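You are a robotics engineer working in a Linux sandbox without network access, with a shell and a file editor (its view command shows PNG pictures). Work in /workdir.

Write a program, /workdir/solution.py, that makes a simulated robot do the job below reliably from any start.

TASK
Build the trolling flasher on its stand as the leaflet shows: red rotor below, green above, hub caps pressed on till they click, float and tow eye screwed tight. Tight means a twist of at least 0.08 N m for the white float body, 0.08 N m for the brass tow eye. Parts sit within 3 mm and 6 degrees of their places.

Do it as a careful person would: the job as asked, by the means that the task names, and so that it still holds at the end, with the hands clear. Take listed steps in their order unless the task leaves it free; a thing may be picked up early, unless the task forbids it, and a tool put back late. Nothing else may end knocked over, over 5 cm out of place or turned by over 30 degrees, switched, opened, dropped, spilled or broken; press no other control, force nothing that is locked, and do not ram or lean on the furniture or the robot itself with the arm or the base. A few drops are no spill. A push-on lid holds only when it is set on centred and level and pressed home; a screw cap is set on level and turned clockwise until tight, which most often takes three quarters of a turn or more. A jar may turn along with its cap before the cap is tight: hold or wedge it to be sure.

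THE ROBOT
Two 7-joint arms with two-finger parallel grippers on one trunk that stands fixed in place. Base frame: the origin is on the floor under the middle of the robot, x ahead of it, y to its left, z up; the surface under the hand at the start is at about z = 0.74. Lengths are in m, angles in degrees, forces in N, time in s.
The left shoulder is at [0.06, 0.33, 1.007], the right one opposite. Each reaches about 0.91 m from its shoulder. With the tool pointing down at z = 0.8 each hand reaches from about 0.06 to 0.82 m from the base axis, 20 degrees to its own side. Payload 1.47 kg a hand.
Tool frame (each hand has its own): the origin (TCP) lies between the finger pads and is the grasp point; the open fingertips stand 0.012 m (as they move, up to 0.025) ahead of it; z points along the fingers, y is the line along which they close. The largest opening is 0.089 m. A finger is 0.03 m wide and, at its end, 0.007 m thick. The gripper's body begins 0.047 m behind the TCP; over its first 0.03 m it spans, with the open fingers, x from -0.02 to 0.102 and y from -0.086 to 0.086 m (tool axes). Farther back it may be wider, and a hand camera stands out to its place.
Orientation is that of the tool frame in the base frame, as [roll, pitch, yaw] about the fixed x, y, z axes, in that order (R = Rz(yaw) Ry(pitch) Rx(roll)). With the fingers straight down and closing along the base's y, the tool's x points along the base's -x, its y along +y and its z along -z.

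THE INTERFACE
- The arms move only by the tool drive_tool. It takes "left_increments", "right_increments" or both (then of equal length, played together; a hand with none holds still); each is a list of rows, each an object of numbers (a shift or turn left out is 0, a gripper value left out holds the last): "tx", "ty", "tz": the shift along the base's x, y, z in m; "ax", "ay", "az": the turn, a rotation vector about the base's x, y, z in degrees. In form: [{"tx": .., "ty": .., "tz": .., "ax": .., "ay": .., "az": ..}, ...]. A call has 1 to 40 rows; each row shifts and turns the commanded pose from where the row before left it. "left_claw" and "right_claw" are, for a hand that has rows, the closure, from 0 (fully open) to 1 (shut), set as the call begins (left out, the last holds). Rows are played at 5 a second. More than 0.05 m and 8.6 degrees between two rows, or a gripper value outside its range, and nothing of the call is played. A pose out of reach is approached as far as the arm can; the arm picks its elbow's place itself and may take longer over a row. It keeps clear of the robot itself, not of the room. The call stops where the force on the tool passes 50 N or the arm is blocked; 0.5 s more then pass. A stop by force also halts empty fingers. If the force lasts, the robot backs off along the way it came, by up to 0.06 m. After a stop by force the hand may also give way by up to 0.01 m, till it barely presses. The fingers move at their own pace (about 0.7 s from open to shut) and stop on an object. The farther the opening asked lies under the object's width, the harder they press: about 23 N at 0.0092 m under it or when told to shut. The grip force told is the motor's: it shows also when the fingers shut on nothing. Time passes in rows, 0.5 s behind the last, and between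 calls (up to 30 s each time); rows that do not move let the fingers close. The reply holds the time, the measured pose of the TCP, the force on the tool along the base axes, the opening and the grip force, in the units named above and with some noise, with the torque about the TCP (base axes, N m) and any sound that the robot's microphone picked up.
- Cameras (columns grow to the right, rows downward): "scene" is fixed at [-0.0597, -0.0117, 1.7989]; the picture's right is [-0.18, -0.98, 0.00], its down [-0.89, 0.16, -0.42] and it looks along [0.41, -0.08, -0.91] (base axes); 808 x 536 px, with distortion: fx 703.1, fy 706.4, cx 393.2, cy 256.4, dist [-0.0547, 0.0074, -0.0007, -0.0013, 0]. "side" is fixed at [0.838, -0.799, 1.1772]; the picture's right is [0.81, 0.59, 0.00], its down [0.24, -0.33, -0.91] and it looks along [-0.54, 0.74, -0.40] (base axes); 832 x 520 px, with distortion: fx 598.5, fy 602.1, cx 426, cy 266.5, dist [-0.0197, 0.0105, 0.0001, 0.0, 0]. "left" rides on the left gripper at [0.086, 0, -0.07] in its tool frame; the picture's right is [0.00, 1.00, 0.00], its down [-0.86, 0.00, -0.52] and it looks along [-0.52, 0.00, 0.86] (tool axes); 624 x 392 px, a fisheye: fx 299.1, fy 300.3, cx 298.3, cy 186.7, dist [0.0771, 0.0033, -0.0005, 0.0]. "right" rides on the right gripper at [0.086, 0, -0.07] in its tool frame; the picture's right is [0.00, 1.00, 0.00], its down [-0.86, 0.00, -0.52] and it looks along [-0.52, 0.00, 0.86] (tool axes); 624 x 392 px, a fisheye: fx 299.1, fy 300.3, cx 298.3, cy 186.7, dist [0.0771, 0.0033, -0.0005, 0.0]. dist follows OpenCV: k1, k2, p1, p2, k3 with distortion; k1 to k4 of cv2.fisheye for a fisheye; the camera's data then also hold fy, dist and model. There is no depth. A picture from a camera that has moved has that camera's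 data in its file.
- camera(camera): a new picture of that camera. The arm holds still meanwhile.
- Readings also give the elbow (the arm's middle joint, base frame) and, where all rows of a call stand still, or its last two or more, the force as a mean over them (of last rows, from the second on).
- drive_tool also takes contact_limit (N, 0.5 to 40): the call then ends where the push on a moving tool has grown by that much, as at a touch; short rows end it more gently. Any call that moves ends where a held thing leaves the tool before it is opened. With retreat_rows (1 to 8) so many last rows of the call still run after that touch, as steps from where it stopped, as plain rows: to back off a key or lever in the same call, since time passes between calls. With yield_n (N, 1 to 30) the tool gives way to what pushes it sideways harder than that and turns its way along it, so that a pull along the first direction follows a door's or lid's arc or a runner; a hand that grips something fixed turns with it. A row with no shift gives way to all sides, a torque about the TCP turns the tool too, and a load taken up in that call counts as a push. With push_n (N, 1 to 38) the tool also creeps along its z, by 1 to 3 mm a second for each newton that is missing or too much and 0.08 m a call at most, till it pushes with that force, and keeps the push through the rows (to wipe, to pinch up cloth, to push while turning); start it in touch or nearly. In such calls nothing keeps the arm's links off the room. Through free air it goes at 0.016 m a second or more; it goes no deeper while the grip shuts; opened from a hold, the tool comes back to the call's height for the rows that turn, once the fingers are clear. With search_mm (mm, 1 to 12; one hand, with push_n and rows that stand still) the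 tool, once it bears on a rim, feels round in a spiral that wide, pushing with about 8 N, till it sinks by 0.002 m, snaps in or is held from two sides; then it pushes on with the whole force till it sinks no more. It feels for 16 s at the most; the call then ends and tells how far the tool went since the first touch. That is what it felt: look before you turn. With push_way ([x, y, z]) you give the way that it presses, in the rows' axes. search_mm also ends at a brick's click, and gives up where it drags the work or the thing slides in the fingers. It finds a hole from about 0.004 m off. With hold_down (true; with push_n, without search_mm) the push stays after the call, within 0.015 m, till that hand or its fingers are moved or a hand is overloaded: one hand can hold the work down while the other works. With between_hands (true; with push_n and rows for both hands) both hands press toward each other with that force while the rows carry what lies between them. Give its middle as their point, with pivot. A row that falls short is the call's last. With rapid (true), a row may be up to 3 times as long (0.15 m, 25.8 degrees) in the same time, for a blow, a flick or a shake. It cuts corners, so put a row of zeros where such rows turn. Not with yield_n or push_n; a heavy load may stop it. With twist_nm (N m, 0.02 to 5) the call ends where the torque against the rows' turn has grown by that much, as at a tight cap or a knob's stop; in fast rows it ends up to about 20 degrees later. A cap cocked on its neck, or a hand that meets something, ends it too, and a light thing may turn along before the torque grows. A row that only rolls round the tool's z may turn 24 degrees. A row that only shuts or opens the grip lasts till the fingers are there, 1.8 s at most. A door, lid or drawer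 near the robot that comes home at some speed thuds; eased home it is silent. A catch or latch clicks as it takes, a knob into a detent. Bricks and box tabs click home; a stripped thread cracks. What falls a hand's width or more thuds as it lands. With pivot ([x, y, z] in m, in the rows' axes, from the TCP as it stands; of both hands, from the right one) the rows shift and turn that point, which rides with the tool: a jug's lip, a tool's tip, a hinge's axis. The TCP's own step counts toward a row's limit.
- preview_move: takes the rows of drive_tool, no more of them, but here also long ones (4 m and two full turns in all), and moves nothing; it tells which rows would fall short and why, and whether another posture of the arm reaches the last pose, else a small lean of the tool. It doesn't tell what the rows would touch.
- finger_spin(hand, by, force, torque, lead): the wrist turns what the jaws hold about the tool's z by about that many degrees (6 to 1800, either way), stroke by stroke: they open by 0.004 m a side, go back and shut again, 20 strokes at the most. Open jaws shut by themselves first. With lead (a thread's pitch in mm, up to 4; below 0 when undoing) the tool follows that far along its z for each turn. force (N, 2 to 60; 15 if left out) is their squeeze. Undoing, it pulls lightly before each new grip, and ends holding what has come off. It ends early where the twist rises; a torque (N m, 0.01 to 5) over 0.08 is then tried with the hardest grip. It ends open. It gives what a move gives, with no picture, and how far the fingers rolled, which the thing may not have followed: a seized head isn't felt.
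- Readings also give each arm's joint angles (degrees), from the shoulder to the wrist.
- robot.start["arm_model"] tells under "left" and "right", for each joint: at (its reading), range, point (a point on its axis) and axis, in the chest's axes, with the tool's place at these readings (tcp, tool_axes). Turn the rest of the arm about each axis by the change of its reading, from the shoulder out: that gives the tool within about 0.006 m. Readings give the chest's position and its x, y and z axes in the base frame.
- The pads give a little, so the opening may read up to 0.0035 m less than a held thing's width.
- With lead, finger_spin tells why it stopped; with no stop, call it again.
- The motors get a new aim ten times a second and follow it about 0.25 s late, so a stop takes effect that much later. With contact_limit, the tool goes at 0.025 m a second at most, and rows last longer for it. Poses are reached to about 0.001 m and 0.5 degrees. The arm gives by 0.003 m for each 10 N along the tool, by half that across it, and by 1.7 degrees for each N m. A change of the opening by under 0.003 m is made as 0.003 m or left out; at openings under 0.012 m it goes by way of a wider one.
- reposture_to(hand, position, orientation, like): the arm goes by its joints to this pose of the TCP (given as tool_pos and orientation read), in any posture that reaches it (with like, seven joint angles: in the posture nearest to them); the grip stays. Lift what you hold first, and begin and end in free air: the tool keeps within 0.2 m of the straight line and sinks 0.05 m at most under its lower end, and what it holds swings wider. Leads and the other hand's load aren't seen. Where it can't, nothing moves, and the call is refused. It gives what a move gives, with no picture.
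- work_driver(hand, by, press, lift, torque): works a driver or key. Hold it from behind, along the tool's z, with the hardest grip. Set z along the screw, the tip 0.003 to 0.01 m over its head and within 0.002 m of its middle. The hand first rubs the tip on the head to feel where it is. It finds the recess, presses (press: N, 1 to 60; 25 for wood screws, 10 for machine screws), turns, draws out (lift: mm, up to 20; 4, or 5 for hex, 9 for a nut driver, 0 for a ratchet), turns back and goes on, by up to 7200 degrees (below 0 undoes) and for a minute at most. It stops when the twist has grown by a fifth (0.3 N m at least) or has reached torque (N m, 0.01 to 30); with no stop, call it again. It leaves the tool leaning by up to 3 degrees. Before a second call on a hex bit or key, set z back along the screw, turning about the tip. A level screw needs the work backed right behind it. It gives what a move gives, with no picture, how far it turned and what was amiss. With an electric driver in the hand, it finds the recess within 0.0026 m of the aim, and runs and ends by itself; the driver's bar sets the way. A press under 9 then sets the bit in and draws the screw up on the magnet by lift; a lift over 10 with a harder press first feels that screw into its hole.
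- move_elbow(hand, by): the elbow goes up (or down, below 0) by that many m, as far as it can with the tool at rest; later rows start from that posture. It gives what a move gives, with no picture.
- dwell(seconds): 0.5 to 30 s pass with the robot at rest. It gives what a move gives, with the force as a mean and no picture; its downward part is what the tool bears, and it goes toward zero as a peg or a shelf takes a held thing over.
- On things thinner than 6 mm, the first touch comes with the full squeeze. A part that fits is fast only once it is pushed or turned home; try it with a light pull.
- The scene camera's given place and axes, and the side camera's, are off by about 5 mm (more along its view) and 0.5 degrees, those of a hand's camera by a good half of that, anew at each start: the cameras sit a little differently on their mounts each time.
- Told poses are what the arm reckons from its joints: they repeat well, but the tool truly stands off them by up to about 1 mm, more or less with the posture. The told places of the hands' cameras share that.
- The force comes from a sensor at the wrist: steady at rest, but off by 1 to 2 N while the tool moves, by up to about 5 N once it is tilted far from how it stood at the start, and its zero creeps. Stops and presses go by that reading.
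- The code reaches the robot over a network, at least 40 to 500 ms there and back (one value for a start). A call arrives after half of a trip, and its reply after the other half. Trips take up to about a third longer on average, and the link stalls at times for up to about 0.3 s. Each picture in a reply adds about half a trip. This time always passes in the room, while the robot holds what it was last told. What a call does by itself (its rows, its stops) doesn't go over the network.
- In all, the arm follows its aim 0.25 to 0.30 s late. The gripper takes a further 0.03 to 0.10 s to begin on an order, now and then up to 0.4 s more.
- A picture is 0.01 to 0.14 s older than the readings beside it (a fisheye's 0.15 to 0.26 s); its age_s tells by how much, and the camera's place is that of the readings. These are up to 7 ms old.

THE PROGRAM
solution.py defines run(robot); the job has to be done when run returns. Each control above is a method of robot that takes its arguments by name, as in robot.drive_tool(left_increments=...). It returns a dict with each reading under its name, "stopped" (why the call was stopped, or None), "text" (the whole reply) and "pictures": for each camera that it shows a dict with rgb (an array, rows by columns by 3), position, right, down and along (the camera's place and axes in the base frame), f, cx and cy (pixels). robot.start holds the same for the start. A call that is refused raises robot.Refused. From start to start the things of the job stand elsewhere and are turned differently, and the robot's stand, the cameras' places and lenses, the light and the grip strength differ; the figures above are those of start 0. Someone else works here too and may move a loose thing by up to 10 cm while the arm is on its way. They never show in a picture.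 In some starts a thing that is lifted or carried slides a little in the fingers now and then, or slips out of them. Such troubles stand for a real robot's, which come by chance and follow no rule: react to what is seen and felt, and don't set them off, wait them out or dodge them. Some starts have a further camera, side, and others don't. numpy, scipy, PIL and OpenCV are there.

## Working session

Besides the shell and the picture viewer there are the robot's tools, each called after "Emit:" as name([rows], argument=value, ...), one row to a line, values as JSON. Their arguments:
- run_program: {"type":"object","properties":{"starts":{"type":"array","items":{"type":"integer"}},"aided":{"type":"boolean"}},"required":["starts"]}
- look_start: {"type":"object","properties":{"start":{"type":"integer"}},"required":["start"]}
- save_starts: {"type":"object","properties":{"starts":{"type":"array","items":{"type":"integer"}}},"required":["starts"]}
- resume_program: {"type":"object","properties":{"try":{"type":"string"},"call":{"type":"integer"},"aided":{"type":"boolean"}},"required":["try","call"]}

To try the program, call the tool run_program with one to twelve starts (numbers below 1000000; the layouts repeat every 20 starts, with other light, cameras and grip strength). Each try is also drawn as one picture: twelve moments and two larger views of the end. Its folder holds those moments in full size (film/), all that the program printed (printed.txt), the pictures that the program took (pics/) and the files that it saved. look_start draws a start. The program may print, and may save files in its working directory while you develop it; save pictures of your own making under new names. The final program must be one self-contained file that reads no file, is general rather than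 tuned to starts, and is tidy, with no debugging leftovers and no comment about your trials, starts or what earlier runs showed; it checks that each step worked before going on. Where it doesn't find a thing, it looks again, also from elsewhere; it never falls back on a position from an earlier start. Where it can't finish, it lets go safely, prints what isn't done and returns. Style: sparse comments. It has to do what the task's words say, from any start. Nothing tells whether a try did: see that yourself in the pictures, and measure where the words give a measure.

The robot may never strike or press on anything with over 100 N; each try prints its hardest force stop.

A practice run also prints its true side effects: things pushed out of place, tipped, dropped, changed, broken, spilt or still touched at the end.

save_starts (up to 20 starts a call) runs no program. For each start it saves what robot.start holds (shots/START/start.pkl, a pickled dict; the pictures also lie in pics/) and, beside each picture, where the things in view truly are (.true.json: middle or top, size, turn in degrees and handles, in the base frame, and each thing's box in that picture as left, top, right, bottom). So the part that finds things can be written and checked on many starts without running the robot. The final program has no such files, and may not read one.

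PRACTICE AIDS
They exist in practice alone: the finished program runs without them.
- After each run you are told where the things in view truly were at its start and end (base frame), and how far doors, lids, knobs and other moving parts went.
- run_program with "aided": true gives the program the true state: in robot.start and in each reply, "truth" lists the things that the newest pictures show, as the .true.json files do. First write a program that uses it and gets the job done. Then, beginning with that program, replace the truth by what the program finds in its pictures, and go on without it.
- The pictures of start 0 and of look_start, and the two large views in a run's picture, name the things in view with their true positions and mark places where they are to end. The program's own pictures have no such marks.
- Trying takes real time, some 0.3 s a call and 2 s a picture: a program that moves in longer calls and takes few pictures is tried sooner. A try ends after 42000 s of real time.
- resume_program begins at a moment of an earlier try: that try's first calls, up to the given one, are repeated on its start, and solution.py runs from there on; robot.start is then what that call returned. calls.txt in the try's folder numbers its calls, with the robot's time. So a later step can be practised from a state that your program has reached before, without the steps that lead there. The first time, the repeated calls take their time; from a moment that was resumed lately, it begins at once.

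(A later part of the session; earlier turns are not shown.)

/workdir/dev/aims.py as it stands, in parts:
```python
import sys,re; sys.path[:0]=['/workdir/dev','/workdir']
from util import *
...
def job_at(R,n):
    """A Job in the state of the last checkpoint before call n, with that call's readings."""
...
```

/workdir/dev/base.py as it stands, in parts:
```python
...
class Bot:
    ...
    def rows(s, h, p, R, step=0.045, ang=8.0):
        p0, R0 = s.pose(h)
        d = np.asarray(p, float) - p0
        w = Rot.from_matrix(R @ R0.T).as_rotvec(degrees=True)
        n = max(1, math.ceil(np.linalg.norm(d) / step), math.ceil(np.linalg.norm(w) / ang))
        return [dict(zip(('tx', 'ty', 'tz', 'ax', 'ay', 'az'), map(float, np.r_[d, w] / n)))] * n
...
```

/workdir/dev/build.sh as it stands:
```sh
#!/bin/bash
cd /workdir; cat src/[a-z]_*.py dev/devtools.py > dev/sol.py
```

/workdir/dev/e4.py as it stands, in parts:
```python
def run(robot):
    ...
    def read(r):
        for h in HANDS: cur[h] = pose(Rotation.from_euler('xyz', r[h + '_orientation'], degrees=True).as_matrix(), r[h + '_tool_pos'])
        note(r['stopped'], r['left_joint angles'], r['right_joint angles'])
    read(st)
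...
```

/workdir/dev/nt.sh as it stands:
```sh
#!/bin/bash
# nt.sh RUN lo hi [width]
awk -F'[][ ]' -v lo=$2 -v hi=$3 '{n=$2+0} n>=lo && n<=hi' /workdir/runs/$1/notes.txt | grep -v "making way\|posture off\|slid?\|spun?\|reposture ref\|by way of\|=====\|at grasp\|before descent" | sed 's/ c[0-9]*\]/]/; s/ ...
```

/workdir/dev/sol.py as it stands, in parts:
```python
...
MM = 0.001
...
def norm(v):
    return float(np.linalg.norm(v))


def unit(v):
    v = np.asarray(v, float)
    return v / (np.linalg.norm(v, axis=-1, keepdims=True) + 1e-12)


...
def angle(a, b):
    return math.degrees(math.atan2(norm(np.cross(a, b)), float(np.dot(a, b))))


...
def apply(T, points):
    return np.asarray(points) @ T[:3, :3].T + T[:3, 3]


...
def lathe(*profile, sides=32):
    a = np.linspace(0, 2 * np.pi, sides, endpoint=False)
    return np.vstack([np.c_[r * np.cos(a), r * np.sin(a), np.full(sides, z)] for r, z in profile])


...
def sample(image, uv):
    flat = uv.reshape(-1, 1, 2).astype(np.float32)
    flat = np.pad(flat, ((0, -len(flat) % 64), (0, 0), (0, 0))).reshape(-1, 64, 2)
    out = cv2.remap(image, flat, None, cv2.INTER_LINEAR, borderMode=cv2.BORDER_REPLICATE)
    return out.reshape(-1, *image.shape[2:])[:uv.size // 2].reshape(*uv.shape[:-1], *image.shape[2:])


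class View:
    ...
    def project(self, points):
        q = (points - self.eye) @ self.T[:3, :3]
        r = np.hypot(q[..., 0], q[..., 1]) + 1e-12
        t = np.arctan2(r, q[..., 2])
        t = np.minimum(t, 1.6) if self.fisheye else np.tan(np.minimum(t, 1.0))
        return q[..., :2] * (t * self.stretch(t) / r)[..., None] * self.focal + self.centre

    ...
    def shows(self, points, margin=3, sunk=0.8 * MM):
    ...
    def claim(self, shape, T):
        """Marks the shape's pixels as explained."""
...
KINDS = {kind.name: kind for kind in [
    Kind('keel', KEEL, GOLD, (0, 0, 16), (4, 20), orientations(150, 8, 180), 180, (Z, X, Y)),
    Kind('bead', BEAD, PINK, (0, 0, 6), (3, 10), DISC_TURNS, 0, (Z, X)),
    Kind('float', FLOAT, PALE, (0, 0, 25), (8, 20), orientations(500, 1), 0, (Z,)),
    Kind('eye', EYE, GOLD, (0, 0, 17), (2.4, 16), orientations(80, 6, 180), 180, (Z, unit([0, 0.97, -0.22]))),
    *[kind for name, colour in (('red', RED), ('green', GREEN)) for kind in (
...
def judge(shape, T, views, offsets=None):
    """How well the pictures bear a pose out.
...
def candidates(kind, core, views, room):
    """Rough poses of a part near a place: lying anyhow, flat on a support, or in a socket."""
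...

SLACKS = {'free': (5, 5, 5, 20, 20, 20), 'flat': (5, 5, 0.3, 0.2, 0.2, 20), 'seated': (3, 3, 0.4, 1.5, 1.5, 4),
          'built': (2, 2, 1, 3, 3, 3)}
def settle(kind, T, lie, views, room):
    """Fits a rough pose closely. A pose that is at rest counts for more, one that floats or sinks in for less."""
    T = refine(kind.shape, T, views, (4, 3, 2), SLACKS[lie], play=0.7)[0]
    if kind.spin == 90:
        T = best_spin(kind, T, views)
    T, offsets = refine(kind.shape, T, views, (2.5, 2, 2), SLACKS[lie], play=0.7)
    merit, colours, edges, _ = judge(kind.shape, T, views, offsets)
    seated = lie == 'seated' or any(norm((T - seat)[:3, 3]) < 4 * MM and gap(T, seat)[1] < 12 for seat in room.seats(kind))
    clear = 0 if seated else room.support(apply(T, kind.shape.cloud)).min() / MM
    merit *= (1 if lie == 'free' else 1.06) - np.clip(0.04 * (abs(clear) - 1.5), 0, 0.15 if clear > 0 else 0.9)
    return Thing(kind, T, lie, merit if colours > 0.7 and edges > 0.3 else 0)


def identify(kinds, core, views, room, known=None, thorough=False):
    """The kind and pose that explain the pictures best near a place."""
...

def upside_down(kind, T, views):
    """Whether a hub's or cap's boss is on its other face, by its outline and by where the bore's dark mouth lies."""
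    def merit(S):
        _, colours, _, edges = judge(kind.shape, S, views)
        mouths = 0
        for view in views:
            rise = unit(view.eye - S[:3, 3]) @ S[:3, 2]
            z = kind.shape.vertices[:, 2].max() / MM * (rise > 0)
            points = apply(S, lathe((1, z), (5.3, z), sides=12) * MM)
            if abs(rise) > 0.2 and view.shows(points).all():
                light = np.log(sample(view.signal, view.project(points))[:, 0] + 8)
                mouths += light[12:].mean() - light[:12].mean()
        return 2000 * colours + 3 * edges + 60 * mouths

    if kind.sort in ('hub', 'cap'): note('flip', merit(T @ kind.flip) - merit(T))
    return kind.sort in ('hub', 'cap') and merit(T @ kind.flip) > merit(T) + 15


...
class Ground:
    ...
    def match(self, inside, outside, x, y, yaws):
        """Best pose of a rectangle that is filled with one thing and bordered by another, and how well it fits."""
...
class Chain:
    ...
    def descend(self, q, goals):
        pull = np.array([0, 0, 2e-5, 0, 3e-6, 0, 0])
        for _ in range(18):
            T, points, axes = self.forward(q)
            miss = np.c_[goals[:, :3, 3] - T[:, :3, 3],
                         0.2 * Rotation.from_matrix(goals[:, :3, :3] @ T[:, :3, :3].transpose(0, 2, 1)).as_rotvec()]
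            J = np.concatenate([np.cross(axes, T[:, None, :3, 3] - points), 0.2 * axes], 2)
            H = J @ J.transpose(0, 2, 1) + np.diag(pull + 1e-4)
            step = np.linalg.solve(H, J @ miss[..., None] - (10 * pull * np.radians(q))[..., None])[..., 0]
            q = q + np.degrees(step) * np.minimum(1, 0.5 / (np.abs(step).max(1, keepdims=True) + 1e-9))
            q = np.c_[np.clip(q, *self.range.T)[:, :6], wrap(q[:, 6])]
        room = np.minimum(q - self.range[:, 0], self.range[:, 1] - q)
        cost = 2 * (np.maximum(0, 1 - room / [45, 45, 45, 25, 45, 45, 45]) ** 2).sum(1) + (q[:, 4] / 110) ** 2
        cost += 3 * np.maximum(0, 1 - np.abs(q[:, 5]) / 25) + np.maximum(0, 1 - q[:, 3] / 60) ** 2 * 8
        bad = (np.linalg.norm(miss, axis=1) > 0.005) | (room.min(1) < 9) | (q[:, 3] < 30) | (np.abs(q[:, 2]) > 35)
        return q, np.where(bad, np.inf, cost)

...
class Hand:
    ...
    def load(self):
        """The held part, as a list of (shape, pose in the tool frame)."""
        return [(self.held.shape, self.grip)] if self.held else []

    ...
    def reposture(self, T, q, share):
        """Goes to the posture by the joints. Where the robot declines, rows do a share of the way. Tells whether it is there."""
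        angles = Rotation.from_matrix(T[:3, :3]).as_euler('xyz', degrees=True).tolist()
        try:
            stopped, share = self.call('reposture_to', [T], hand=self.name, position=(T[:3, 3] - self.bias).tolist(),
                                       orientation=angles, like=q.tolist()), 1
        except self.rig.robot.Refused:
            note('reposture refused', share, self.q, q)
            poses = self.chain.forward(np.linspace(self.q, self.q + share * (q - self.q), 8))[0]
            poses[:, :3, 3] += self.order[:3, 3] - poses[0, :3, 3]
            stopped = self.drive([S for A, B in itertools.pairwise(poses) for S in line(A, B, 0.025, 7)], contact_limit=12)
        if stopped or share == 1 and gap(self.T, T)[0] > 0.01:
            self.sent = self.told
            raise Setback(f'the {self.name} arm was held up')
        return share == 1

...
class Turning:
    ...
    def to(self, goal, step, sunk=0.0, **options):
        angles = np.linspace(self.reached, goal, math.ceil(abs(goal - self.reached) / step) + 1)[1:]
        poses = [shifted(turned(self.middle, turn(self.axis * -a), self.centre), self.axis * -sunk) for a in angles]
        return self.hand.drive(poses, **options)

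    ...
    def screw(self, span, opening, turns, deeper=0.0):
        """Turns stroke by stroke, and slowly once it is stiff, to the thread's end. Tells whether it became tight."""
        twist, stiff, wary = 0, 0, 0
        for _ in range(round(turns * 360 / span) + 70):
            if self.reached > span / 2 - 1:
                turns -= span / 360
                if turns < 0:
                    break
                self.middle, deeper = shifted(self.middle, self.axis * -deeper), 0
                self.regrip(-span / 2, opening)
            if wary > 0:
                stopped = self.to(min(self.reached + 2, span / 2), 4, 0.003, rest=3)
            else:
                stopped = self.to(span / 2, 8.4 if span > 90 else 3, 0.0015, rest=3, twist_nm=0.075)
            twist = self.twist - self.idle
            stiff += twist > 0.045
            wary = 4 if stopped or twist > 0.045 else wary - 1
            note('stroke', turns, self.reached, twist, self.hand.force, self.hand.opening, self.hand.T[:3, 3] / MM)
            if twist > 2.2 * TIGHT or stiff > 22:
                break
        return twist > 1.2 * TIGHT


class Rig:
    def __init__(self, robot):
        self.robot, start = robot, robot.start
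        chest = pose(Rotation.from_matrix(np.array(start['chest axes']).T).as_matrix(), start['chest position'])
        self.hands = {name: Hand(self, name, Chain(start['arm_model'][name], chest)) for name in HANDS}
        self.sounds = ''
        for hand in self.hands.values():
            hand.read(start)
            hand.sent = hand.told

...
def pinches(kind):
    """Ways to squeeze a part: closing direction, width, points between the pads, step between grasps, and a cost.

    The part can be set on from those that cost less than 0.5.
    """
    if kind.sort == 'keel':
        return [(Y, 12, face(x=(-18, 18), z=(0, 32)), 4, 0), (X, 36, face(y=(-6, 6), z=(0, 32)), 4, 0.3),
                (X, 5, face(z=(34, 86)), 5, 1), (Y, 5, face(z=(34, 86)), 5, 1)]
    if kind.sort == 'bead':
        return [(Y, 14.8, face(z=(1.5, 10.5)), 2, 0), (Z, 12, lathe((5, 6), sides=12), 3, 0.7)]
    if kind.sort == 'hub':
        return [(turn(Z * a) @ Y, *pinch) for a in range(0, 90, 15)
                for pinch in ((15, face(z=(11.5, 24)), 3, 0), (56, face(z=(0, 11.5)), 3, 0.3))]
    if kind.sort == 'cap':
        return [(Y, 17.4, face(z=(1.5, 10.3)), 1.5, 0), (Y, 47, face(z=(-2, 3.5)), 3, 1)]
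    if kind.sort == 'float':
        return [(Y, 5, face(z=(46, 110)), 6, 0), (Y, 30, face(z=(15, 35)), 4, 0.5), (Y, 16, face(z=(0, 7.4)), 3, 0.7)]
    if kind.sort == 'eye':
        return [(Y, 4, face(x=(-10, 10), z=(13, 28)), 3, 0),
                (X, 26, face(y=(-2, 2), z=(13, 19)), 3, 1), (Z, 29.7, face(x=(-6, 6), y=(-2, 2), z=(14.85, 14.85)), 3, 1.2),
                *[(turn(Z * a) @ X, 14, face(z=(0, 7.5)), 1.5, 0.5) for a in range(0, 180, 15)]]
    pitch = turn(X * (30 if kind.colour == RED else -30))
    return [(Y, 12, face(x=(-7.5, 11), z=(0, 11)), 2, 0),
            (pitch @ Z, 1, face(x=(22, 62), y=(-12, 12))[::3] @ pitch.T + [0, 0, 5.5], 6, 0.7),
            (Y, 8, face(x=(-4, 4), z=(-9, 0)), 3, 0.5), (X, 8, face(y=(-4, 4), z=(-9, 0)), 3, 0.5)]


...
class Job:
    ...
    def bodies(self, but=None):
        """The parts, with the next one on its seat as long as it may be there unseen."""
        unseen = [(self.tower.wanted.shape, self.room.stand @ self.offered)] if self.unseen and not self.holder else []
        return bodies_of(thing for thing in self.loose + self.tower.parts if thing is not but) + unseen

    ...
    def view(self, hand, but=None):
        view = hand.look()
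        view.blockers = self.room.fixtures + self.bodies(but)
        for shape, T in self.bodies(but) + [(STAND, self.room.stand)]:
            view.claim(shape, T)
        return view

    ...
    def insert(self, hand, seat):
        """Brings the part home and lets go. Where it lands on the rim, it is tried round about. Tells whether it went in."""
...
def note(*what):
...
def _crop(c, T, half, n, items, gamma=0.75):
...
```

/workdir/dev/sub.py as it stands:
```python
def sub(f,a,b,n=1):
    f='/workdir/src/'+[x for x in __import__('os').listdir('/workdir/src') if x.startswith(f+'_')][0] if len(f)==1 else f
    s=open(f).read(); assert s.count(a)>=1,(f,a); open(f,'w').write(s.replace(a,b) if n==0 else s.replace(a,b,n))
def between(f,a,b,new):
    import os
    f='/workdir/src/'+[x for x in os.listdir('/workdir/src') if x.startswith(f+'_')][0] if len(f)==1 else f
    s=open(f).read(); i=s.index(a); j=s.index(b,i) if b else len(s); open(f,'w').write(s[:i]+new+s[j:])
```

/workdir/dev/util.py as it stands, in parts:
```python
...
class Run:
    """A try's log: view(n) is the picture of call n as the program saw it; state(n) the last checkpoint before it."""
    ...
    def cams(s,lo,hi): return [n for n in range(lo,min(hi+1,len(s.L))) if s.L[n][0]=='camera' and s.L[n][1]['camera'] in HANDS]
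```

View /workdir/tmp/m.jpg

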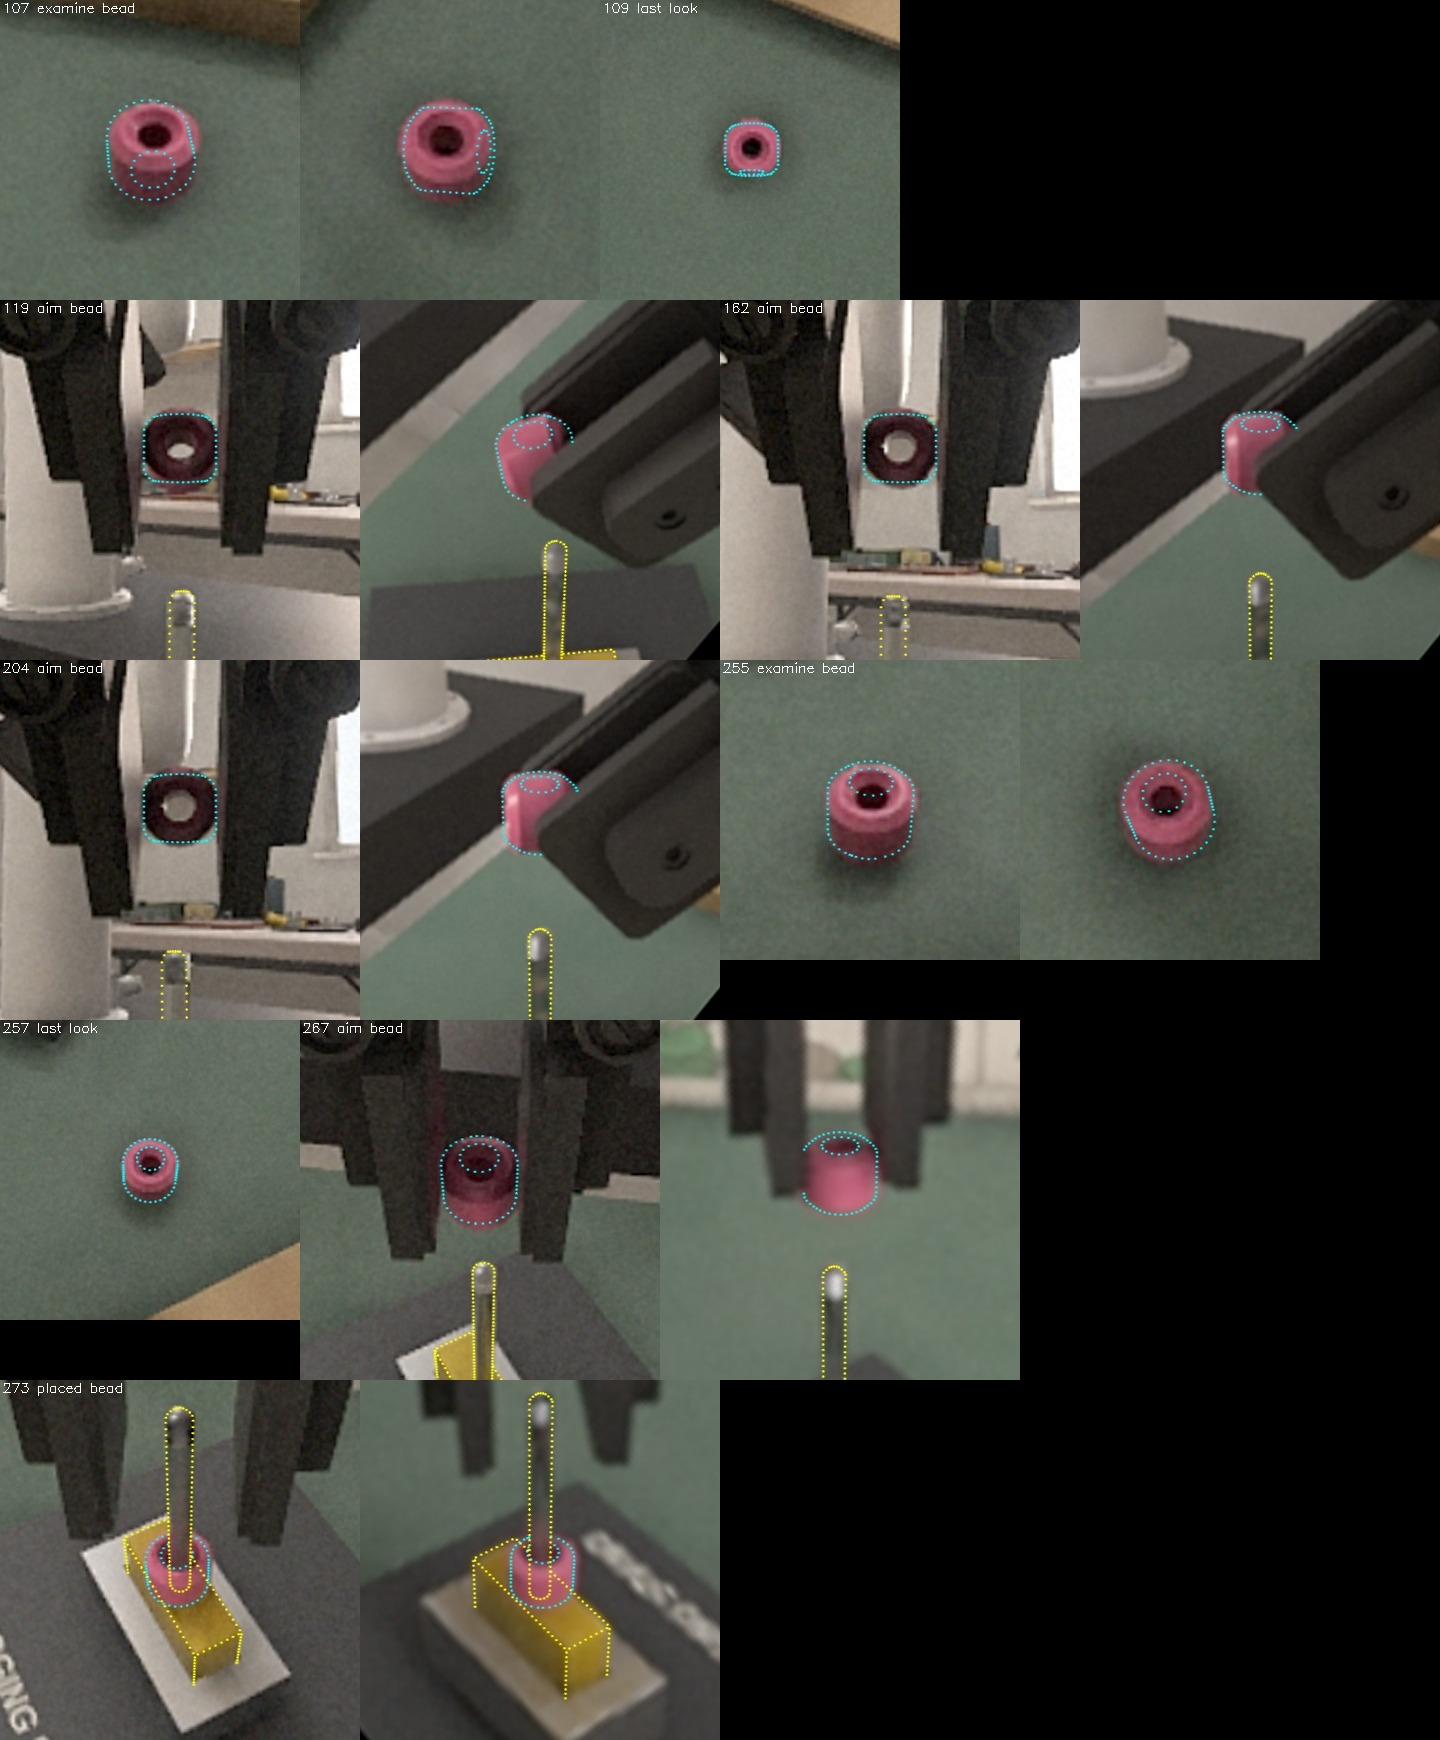

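```bash
cd /workdir; export OMP_NUM_THREADS=1; cat > tmp/b1.py <<'EOF'
import sys,re; sys.path[:0]=['/workdir/dev']
from aims import *
import sol
kind=KINDS['bead']; out=[]
for d in sorted(glob.glob('runs/01[345678]_*'))[int(sys.argv[1])::2]:
    R=Run(d[5:])
    for l in open(d+'/notes.txt'):
        m=re.match(r'\[(\d+) .*?\] examined bead (\S+) (\S+)',l)
        if not m or float(m[3])<60: continue
        n=int(m[1]); job=job_at(R,n); ks=R.cams(n-8,n)[-2:]; V=[R.view(k) for k in ks]
        c=[t for t in job.loose if t.kind is kind]
        if not c: continue
        th=min(c,key=lambda t:sum(angle(v.T[:3,2],t.core-v.eye) for v in V))
        for v in V:
            v.blockers=job.room.fixtures+job.bodies(th)
            for shape,T in job.bodies(th): v.claim(shape,T)
        f=identify({kind},th.core,V,job.room,th)
        if f.merit>60: out.append((d[5:],n,ks,th.T,th.lie,f.T,f.lie,f.merit))
pickle.dump(out,open(f'tmp/beads{sys.argv[1]}.pkl','wb')); print(len(out))
EOF
python tmp/b1.py 0 & python tmp/b1.py 1; wait; cat > tmp/b2.py <<'EOF'
import sys,re; sys.path[:0]=['/workdir/dev']
from aims import *
import sol
D=sorted(sum((pickle.load(open(f'tmp/beads{k}.pkl','rb')) for k in (0,1)),[]),key=lambda x:x[:2]); kind=KINDS['bead']; ims=[]; Rs={}
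for run,n,ks,T0,l0,T,lie,merit in D:
    tilt=min(angle(T[:3,2],Z),angle(T[:3,2],-Z))
    if tilt>12:
        R=Run(run); V=[R.view(k) for k in ks]
        im=np.hstack([sol._crop(v,apply(T,kind.core),0.013,130,[(kind.shape,T)]) for v in V]); cv2.putText(im,f'{run[9:]} {n} {lie} {tilt:.0f}',(2,12),0,0.45,(255,255,255)); ims.append(im)
print(len(D),len(ims)); ims+=[ims[0]*0]*(-len(ims)%5)
cv2.imwrite('tmp/m.jpg',np.vstack([np.hstack(ims[i:i+5]) for i in range(0,len(ims),5)])[...,::-1])
EOF
python tmp/b2.py
```

```text
44
45
89 16
```

View /workdir/tmp/m.jpg

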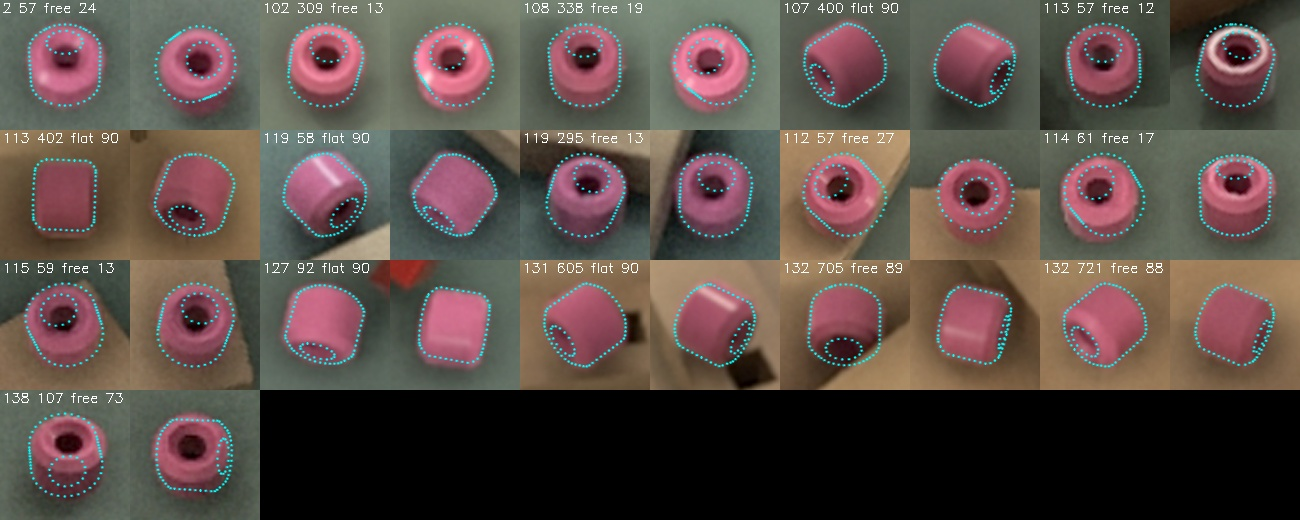

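```bash
cd /workdir; export OMP_NUM_THREADS=1; cat > tmp/b3.py <<'EOF'
import sys,re; sys.path[:0]=['/workdir/dev']
from aims import *
import sol
D=sorted(sum((pickle.load(open(f'tmp/beads{k}.pkl','rb')) for k in (0,1)),[]),key=lambda x:x[:2]); kind=KINDS['bead']; out=[]
def mouths(S,views):
    total=0
    for view in views:
        rise = unit(view.eye - S[:3, 3]) @ S[:3, 2]
        z = kind.shape.vertices[:, 2].max() / MM * (rise > 0)
        points = apply(S, lathe((1, z), (5.3, z), sides=12) * MM)
        if abs(rise) > 0.2 and view.shows(points).all():
            light = np.log(sample(view.signal, view.project(points))[:, 0] + 8)
            total += light[12:].mean() - light[:12].mean()
    return total/len(views)
for run,n,ks,T0,l0,T,lie,merit in D[int(sys.argv[1])::2]:
    R=Run(run); job=job_at(R,n); V=[R.view(k) for k in ks]; th=min(job.loose,key=lambda t:norm(t.T-T0))
    for v in V:
        v.blockers=job.room.fixtures+job.bodies(th)
        for shape,S in job.bodies(th): v.claim(shape,S)
    found=[(kind,T0,l0)]+[r[1:] for r in candidates(kind,th.core,V,job.room)[0]]
    res=[settle(*p,V,job.room) for p in found]
    out.append((run,n,[(t.lie,min(angle(t.T[:3,2],Z),angle(t.T[:3,2],-Z)),t.merit,mouths(t.T,V),t.core) for t in res]))
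pickle.dump(out,open(f'tmp/beadsb{sys.argv[1]}.pkl','wb'))
EOF
python tmp/b3.py 0 & python tmp/b3.py 1; wait; cat > tmp/b4.py <<'EOF'
import pickle,numpy as np
D=sorted(sum((pickle.load(open(f'tmp/beadsb{k}.pkl','rb')) for k in (0,1)),[]),key=lambda x:x[:2]); rows=[]
for run,n,res in D:
    best=lambda f:max([r for r in res if f(r)],key=lambda r:r[2],default=('',0,0,0))
    u,s,f=best(lambda r:r[0]=='flat' and r[1]<20),best(lambda r:r[0]=='flat' and r[1]>20),best(lambda r:r[0]=='free')
    rows.append((u[2],u[3],s[2],s[3],f[2],f[3],f[1]))
    if u[2]<1.03*max(s[2],f[2]): print(run[9:],n,'up %.0f m%.2f | side %.0f m%.2f | free %.0f m%.2f tilt %.0f'%rows[-1])
A=np.array(rows); print(np.quantile(A[:,1],[0,.05,.08,.1,.2,.5]).round(2))
EOF
python tmp/b4.py
```

```text
2 57 up 235 m1.15 | side 203 m-0.22 | free 239 m0.52 tilt 24
5 59 up 243 m1.28 | side 200 m0.10 | free 248 m0.78 tilt 5
5 647 up 215 m1.40 | side 139 m0.10 | free 210 m1.21 tilt 2
8 57 up 223 m1.28 | side 196 m0.08 | free 234 m0.91 tilt 10
8 460 up 231 m1.29 | side 209 m0.03 | free 249 m0.79 tilt 9
101 57 up 243 m1.69 | side 209 m-0.05 | free 244 m1.25 tilt 6
101 348 up 242 m1.82 | side 211 m0.04 | free 255 m0.94 tilt 4
101 548 up 222 m1.28 | side 76 m0.00 | free 222 m0.84 tilt 1
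102 58 up 237 m1.09 | side 212 m0.02 | free 244 m0.64 tilt 4
102 309 up 226 m1.31 | side 205 m-0.13 | free 239 m0.78 tilt 13
108 57 up 228 m1.27 | side 181 m-0.11 | free 235 m0.95 tilt 9
108 338 up 220 m1.19 | side 187 m-0.04 | free 236 m0.49 tilt 19
108 557 up 154 m1.76 | side 130 m0.04 | free 153 m1.44 tilt 2
100 56 up 242 m1.18 | side 184 m-0.07 | free 239 m0.92 tilt 9
100 334 up 231 m1.30 | side 195 m0.02 | free 234 m1.00 tilt 2
100 533 up 237 m1.42 | side 150 m0.04 | free 241 m1.05 tilt 2
104 56 up 228 m1.31 | side 195 m0.06 | free 232 m0.92 tilt 5
104 442 up 240 m1.46 | side 210 m0.03 | free 238 m1.06 tilt 8
107 56 up 222 m1.62 | side 199 m0.01 | free 232 m0.73 tilt 7
107 400 up 206 m-0.14 | side 248 m0.42 | free 243 m0.57 tilt 89
113 57 up 231 m1.60 | side 203 m-0.12 | free 242 m0.78 tilt 12
113 402 up 167 m-0.03 | side 236 m0.36 | free 224 m0.37 tilt 86
113 608 up 153 m1.44 | side 130 m0.10 | free 175 m1.16 tilt 4
119 58 up 156 m-0.23 | side 224 m0.44 | free 198 m-0.07 tilt 42
119 295 up 233 m1.30 | side 190 m-0.07 | free 235 m0.60 tilt 13
103 59 up 235 m0.87 | side 180 m-0.06 | free 229 m0.81 tilt 4
103 311 up 211 m1.49 | side 184 m0.04 | free 221 m0.81 tilt 7
103 568 up 183 m1.54 | side 115 m0.17 | free 188 m0.95 tilt 5
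105 59 up 243 m1.36 | side 199 m0.10 | free 258 m0.59 tilt 10
106 57 up 233 m1.58 | side 191 m0.10 | free 235 m1.17 tilt 1
106 433 up 229 m1.42 | side 211 m0.03 | free 243 m0.90 tilt 6
106 666 up 202 m1.74 | side 183 m0.07 | free 197 m1.27 tilt 5
109 66 up 244 m1.31 | side 198 m0.03 | free 248 m0.58 tilt 3
109 490 up 216 m1.52 | side 186 m0.05 | free 245 m0.68 tilt 9
110 57 up 227 m1.29 | side 189 m0.03 | free 237 m0.79 tilt 2
111 56 up 234 m1.59 | side 231 m0.07 | free 241 m0.87 tilt 2
112 57 up 179 m1.43 | side 151 m-0.09 | free 197 m1.08 tilt 11
114 61 up 234 m1.33 | side 195 m0.02 | free 237 m0.45 tilt 17
114 343 up 224 m1.62 | side 204 m-0.03 | free 235 m0.51 tilt 9
114 574 up 231 m1.38 | side 179 m0.10 | free 226 m1.14 tilt 2
115 59 up 168 m1.26 | side 181 m-0.06 | free 208 m0.76 tilt 13
115 97 up 230 m1.23 | side 188 m-0.17 | free 225 m1.03 tilt 2
115 362 up 225 m1.61 | side 179 m0.08 | free 226 m1.29 tilt 2
115 566 up 232 m1.40 | side 203 m0.04 | free 233 m1.10 tilt 3
116 59 up 233 m0.85 | side 204 m0.04 | free 240 m0.59 tilt 3
116 433 up 217 m1.09 | side 200 m-0.02 | free 233 m0.79 tilt 4
117 419 up 209 m1.59 | side 149 m0.09 | free 219 m1.17 tilt 3
117 610 up 212 m1.49 | side 146 m0.06 | free 217 m1.15 tilt 3
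118 59 up 224 m1.28 | side 190 m-0.01 | free 228 m0.70 tilt 7
118 338 up 228 m1.40 | side 186 m0.04 | free 222 m0.74 tilt 11
123 385 up 199 m1.36 | side 159 m0.02 | free 210 m0.95 tilt 3
127 58 up 240 m1.81 | side 178 m0.07 | free 250 m1.14 tilt 5
127 92 up 217 m-0.13 | side 232 m0.10 | free 235 m0.11 tilt 87
127 440 up 242 m1.43 | side 183 m0.02 | free 243 m0.86 tilt 3
127 675 up 247 m1.45 | side 166 m0.13 | free 244 m1.30 tilt 1
131 62 up 235 m1.48 | side 193 m0.06 | free 235 m1.03 tilt 3
131 605 up 166 m-0.10 | side 228 m0.28 | free 213 m0.36 tilt 89
132 63 up 210 m1.40 | side 185 m0.04 | free 207 m0.63 tilt 20
132 662 up 199 m1.06 | side 145 m0.06 | free 194 m0.66 tilt 10
132 705 up 143 m-0.08 | side 164 m-0.03 | free 180 m0.00 tilt 89
132 721 up 148 m0.02 | side 181 m0.03 | free 246 m0.24 tilt 88
135 60 up 187 m1.30 | side 139 m-0.19 | free 197 m0.82 tilt 12
135 396 up 229 m1.30 | side 180 m-0.08 | free 227 m0.58 tilt 9
135 603 up 208 m1.54 | side 163 m0.03 | free 219 m1.08 tilt 6
138 107 up 222 m1.52 | side 168 m-0.07 | free 237 m0.81 tilt 8
138 255 up 228 m1.54 | side 205 m-0.04 | free 243 m0.85 tilt 10
138 536 up 225 m1.37 | side 205 m0.04 | free 242 m0.81 tilt 11
138 735 up 191 m1.64 | side 153 m-0.01 | free 187 m1.23 tilt 1
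[-0.23 -0.06  0.85  0.94  1.19  1.4 ]
```

```bash
cd /workdir; export OMP_NUM_THREADS=1; cat > tmp/r1.py <<'EOF'
import sys,re; sys.path[:0]=['/workdir/dev']
from aims import *
R=Run('018_start135')
for n in range(170,184):
    name,a,r=R.L[n][:3]
    print(n,name,r[:200] if isinstance(r,str) else (np.round(r['right_joint angles']),np.round(r['right_tool_pos'],3),re.sub(r'\s+',' ',r['text'])[:170] if n>177 else ''))
print(R.L[0][2]['arm_model']['right']['range'])
C=collections.Counter(); Q=[]
for d in sorted(glob.glob('runs/01[45678]_*')):
    R=Run(d[5:])
    for name,a,r,_ in R.L:
        if name=='reposture_to':
            s=1 if a['hand']=='left' else -1; q=np.array(a['like']); ok=not isinstance(r,str)
            if not ok: C[re.sub(r'[-\d.]+','#',r)[:150]]+=1
            Q.append((-s*(q[0]+q[2]*np.cos(np.radians(q[1]))),ok,q[1]*s,q[3]))
for k,v in C.most_common(): print(v,k)
Q=np.array(Q)
for lo in range(-100,100,10):
    m=(Q[:,0]>=lo)&(Q[:,0]<lo+10)
    if m.any(): print(lo,m.sum(),int((1-Q[m,1]).sum()),end=' | ')
EOF
python tmp/r1.py
```

```text
170 reposture_to (array([ 23.,  22.,   3., 103.,  27.,  66.,  58.]), array([ 0.489, -0.022,  0.885]), '')
171 reposture_to it found no way there; nothing moved
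172 drive_tool (array([ 32.,  20.,   7., 105.,   4.,  59.,  35.]), array([0.465, 0.021, 0.884]), '')
173 reposture_to it found no way there; nothing moved
174 drive_tool (array([ 41.,  18.,  12., 109., -20.,  51.,  17.]), array([0.431, 0.083, 0.895]), '')
175 reposture_to it found no way there; nothing moved
176 drive_tool (array([ 47.,  17.,  15., 110., -37.,  47.,   4.]), array([0.392, 0.14 , 0.912]), '')
177 reposture_to it found no way there; nothing moved
178 drive_tool (array([ 53.,  15.,  19., 113., -53.,  43.,  -9.]), array([0.329, 0.198, 0.93 ]), 'time: 328.1 left_tool_pos: [0.3437, 0.3103, 0.8756] left_orientation: [140.5, 21.9, 22.5] left_wrist_force: [-0.1, -0.2, -0.1] left_moment: [0.02, 0.0, 0.04] left_opening')
179 reposture_to it found no way there; nothing moved
180 drive_tool (array([ 57.,  14.,  22., 115., -65.,  40., -20.]), array([0.268, 0.236, 0.943]), 'time: 332.4 left_tool_pos: [0.3437, 0.3103, 0.8756] left_orientation: [140.5, 21.9, 22.5] left_wrist_force: [0.0, -0.2, -0.3] left_moment: [0.01, 0.01, 0.02] left_opening')
181 drive_tool (array([ 57.,  14.,  22., 115., -65.,  40., -20.]), array([0.268, 0.236, 0.943]), 'time: 333.9 left_tool_pos: [0.3437, 0.3102, 0.8756] left_orientation: [140.5, 21.9, 22.5] left_wrist_force: [0.0, -0.2, -0.2] left_mean force: [-0.01, -0.21, -0.22] left_')
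182 drive_tool (array([ 58.,  18.,  21., 113., -68.,  39., -21.]), array([0.268, 0.251, 0.93 ]), 'time: 335.2 left_tool_pos: [0.3437, 0.3102, 0.8756] left_orientation: [140.5, 21.9, 22.5] left_wrist_force: [0.1, -0.4, -0.3] left_moment: [0.03, 0.02, 0.03] left_opening')
183 drive_tool (array([ 57.,  17.,  21., 113., -68.,  39., -21.]), array([0.268, 0.251, 0.931]), 'time: 336.4 left_tool_pos: [0.3437, 0.3102, 0.8756] left_orientation: [140.5, 21.9, 22.5] left_wrist_force: [0.1, -0.4, -0.2] left_moment: [0.04, 0.02, 0.02] left_opening')
[[-175.0, 175.0], [-116.0, 118.0], [-175.0, 175.0], [-3.0, 181.0], [-175.0, 175.0], [-95.0, 178.0], [-175.0, 175.0]]
123 it found no way there; nothing moved
-100 1 0 | -90 6 0 | -80 14 0 | -70 20 0 | -60 35 0 | -50 150 7 | -40 292 23 | -30 365 13 | -20 331 13 | -10 621 12 | 0 612 11 | 10 490 8 | 20 432 6 | 30 309 7 | 40 249 5 | 50 104 1 | 60 37 5 | 70 23 8 | 80 7 4 | 90 1 0 | 
```

```bash
cd /workdir; for r in runs/018_*; do echo -n "${r:14} "; grep -E 'stroke|wrench|======== step' $r/notes.txt | awk '/wrench/{w=1; printf "| "; next} /======== step 17/{if(w!=2)printf "|| "; w=2; next} /========/{w=0} w&&/stroke/&&int($6)!=90{printf "%s ", $7}' | cut -c1-300; echo; done; dev/nt.sh 018_start123 40 66 160 | grep -v stopped; dev/nt.sh 018_start123 228 285 160 | grep -v stopped | head -24
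```

```text
123 | -0.02 0.09 0.11 0.14 0.12 0.16 0.15 0.15 0.28 || -0.03 0.07 0.09 0.11 0.12 0.13 0.15 0.15 0.15 0.27 

127 | -0.0 0.07 0.08 0.09 0.1 0.12 0.11 0.12 0.12 0.11 0.36 || -0.07 0.01 0.05 0.08 0.12 0.12 0.14 0.13 0.14 0.14 0.38 

131 | -0.01 0.07 0.07 0.11 0.1 0.12 0.11 0.12 0.22 || -0.08 0.01 0.07 0.11 0.13 0.14 0.14 0.14 0.16 0.18 

132 | -0.01 0.11 0.11 0.14 0.16 0.16 0.18 || -0.09 0.02 0.09 0.1 0.11 0.13 0.14 0.15 0.16 0.15 0.15 0.15 0.15 0.3 

135 | -0.01 0.0 0.05 0.05 0.06 0.12 0.13 0.14 0.14 0.13 0.15 0.44 || -0.07 0.02 0.04 0.09 0.1 0.1 0.13 0.14 0.15 0.15 0.14 0.17 0.63 

138 | -0.01 0.09 0.12 0.13 0.14 0.18 || -0.08 0.03 0.09 0.12 0.13 0.15 0.14 0.15 0.16 0.15 0.15 0.15 0.15 0.44 

[40 t62] shut 12.1 of 12 [ 0.1 -0.3 0.2] 28.0
[47 t70] sight [ 1.16 -0.14 0.3 ] [ 0.36 0.44 -0.15] apart [-2.44 -0.64 2.22] 0.95 0.54
[47 t70] grip left [-0.21 0.24 -0.42] [-0.03 -0.43 -0.35] judge 0.89 0.74 opening 12.1
[49 t74] down [-0.23 -0.03 14.84] [ 0. -0.1 -1.6]
[51 t76] down [-0.54 -0.05 14.54] [ 0.2 -0.2 -1.4]
[53 t79] down [ 2.45 0.01 16.46] [ 0.2 0. -0.1]
[55 t82] down [ 0.11 2.25 16.66] [ 0.2 -0.2 0. ]
[57 t84] down [-0.43 -1.01 14.44] [ 0. 2.2 -1.7]
[59 t87] down [ 2.77 1.71 16.58] [ 0.3 -0.3 0.1]
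[61 t91] down [-1.36 -0.11 -0.47] [-0.9 -0.5 0.1]
[65 t93] on tower keel [-0.86 0.1 -0.87] [ 0.24 -0.29 0.28] 0.9 0.75
[229 t320] on tower red vane [-0. -0.37 0.04] [-0.59 -0.8 -0.12] 0.98 0.68
[236 t329] examined red vane seated 1189.55 moved [-0.68 -0.39 0.13] tilt 0.44 0.41 0.96 0.51
[236 t329] plan 2.96 left width 12 q 1.1 lean 19.81 set model
[239 t333] last look [-0.05 -0.64 -0.1 ] 0.26 0.96 0.61
[242 t339] shut 12.1 of 12 [-0.1 0.3 0.3] 28.1
[250 t351] sight [ 0.68 -0.14 -0.22] [ 0.35 0.48 -0.27] apart [-0.16 -0.57 1.4 ] 0.96 0.62
[250 t351] grip left [-0.24 -0.1 -0.61] [-0.72 -0.55 0.65] judge 0.96 0.72 opening 12.1
[252 t357] down [-0.34 -0.44 0.55] [-0.2 0.4 0.8]
[256 t359] on tower red vane [-0.19 0.24 0.51] [-1.67 0.07 -0.09] 0.99 0.68
[261 t366] flip -314.56
[261 t366] examined red cap flat 1514.78 moved [-0.48 -1.17 0.07] tilt 0.16 0.11 0.9 0.68
[261 t366] plan 2.14 left width 17.4 q 1.89 lean 0.11 set model
[263 t369] last look [-1.18 -0.13 0.05] 0.04 1.0 0.82
[266 t374] shut 17.9 of 17.4 [-0.1 -0.1 0.3] 28.4
[274 t386] sight [-0.87 0.46 1.4 ] [ 0.23 0.01 -0.84] apart [ 1.26 -1.02 -1.2 ] 0.95 0.59
[274 t386] grip left [ 2.04 -0.15 -2.34] [ 0.11 1.45 -0. ] judge 0.73 0.59 opening 17.9
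[274 t386] flip -326.98
[276 t391] down [ 0.24 -0.68 18.58] [-0.3 0.5 0.9]
[278 t394] down [ 0.29 -0.32 17.88] [ 0. -0.1 0. ]
[280 t396] down [-1.08 -1.62 18.79] [ 0. -0.1 0.4]
[282 t399] down [ 1.12 -1.15 18.28] [-0.3 0.5 0.4]
[284 t402] down [-0.66 0.56 18.78] [0. 0.1 0.5]
```

```bash
cd /workdir; export OMP_NUM_THREADS=1; cat > tmp/ed.py <<'EOF'
import sys; sys.path.insert(0,'/workdir/dev')
from sub import sub,between
between('f',"def upside_down(kind, T, views):","    if kind.sort in ('hub', 'cap'): note(",'''def upside_down(kind, T, views):
    """Whether a hub's or cap's boss is on its other face, by its outline and by where the bore's dark mouth lies."""
    def merit(S):
        _, colours, _, edges = judge(kind.shape, S, views)
        return 2000 * colours + 3 * edges + 60 * mouths(kind, S, views)

''')
sub('f','''SLACKS = {''','''def mouths(kind, T, views):
    """How much darker the mouth of a part's bore is than the ring round it, summed over the views."""
    contrast = 0
    for view in views:
        rise = unit(view.eye - T[:3, 3]) @ T[:3, 2]
        z = kind.shape.vertices[:, 2].max() / MM * (rise > 0)
        points = apply(T, lathe((1, z), (5.3, z), sides=12) * MM)
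        if abs(rise) > 0.2 and view.shows(points).all():
            light = np.log(sample(view.signal, view.project(points))[:, 0] + 8)
            contrast += light[12:].mean() - light[:12].mean()
    return contrast


SLACKS = {''')
sub('f',"""    seated = lie == 'seated' or any(""","""    if kind.sort == 'bead':
        merit += 80 * mouths(kind, T, views) / len(views)
    seated = lie == 'seated' or any(""")
sub('h',"""        bad = (np.linalg.norm(miss""","""        cost += (np.maximum(0, -np.sign(self.shoulder[1]) * (q[:, 0] + q[:, 2]) - 55) / 20) ** 2
        bad = (np.linalg.norm(miss""")
sub('i',"self.to(min(self.reached + 2, span / 2), 4, 0.003, rest=3)","self.to(min(self.reached + 1.5, span / 2), 4, 0.003, rest=3)")
sub('i',"wary = 4 if stopped","wary = 5 if stopped")
sub('i',"stiff > 22","stiff > 28")
sub('i',"span) + 70)","span) + 80)")
EOF
python tmp/ed.py; dev/build.sh; python tmp/b1.py 0 & python tmp/b1.py 1; wait; python tmp/b2.py
```

```text
44
45
89 7
```

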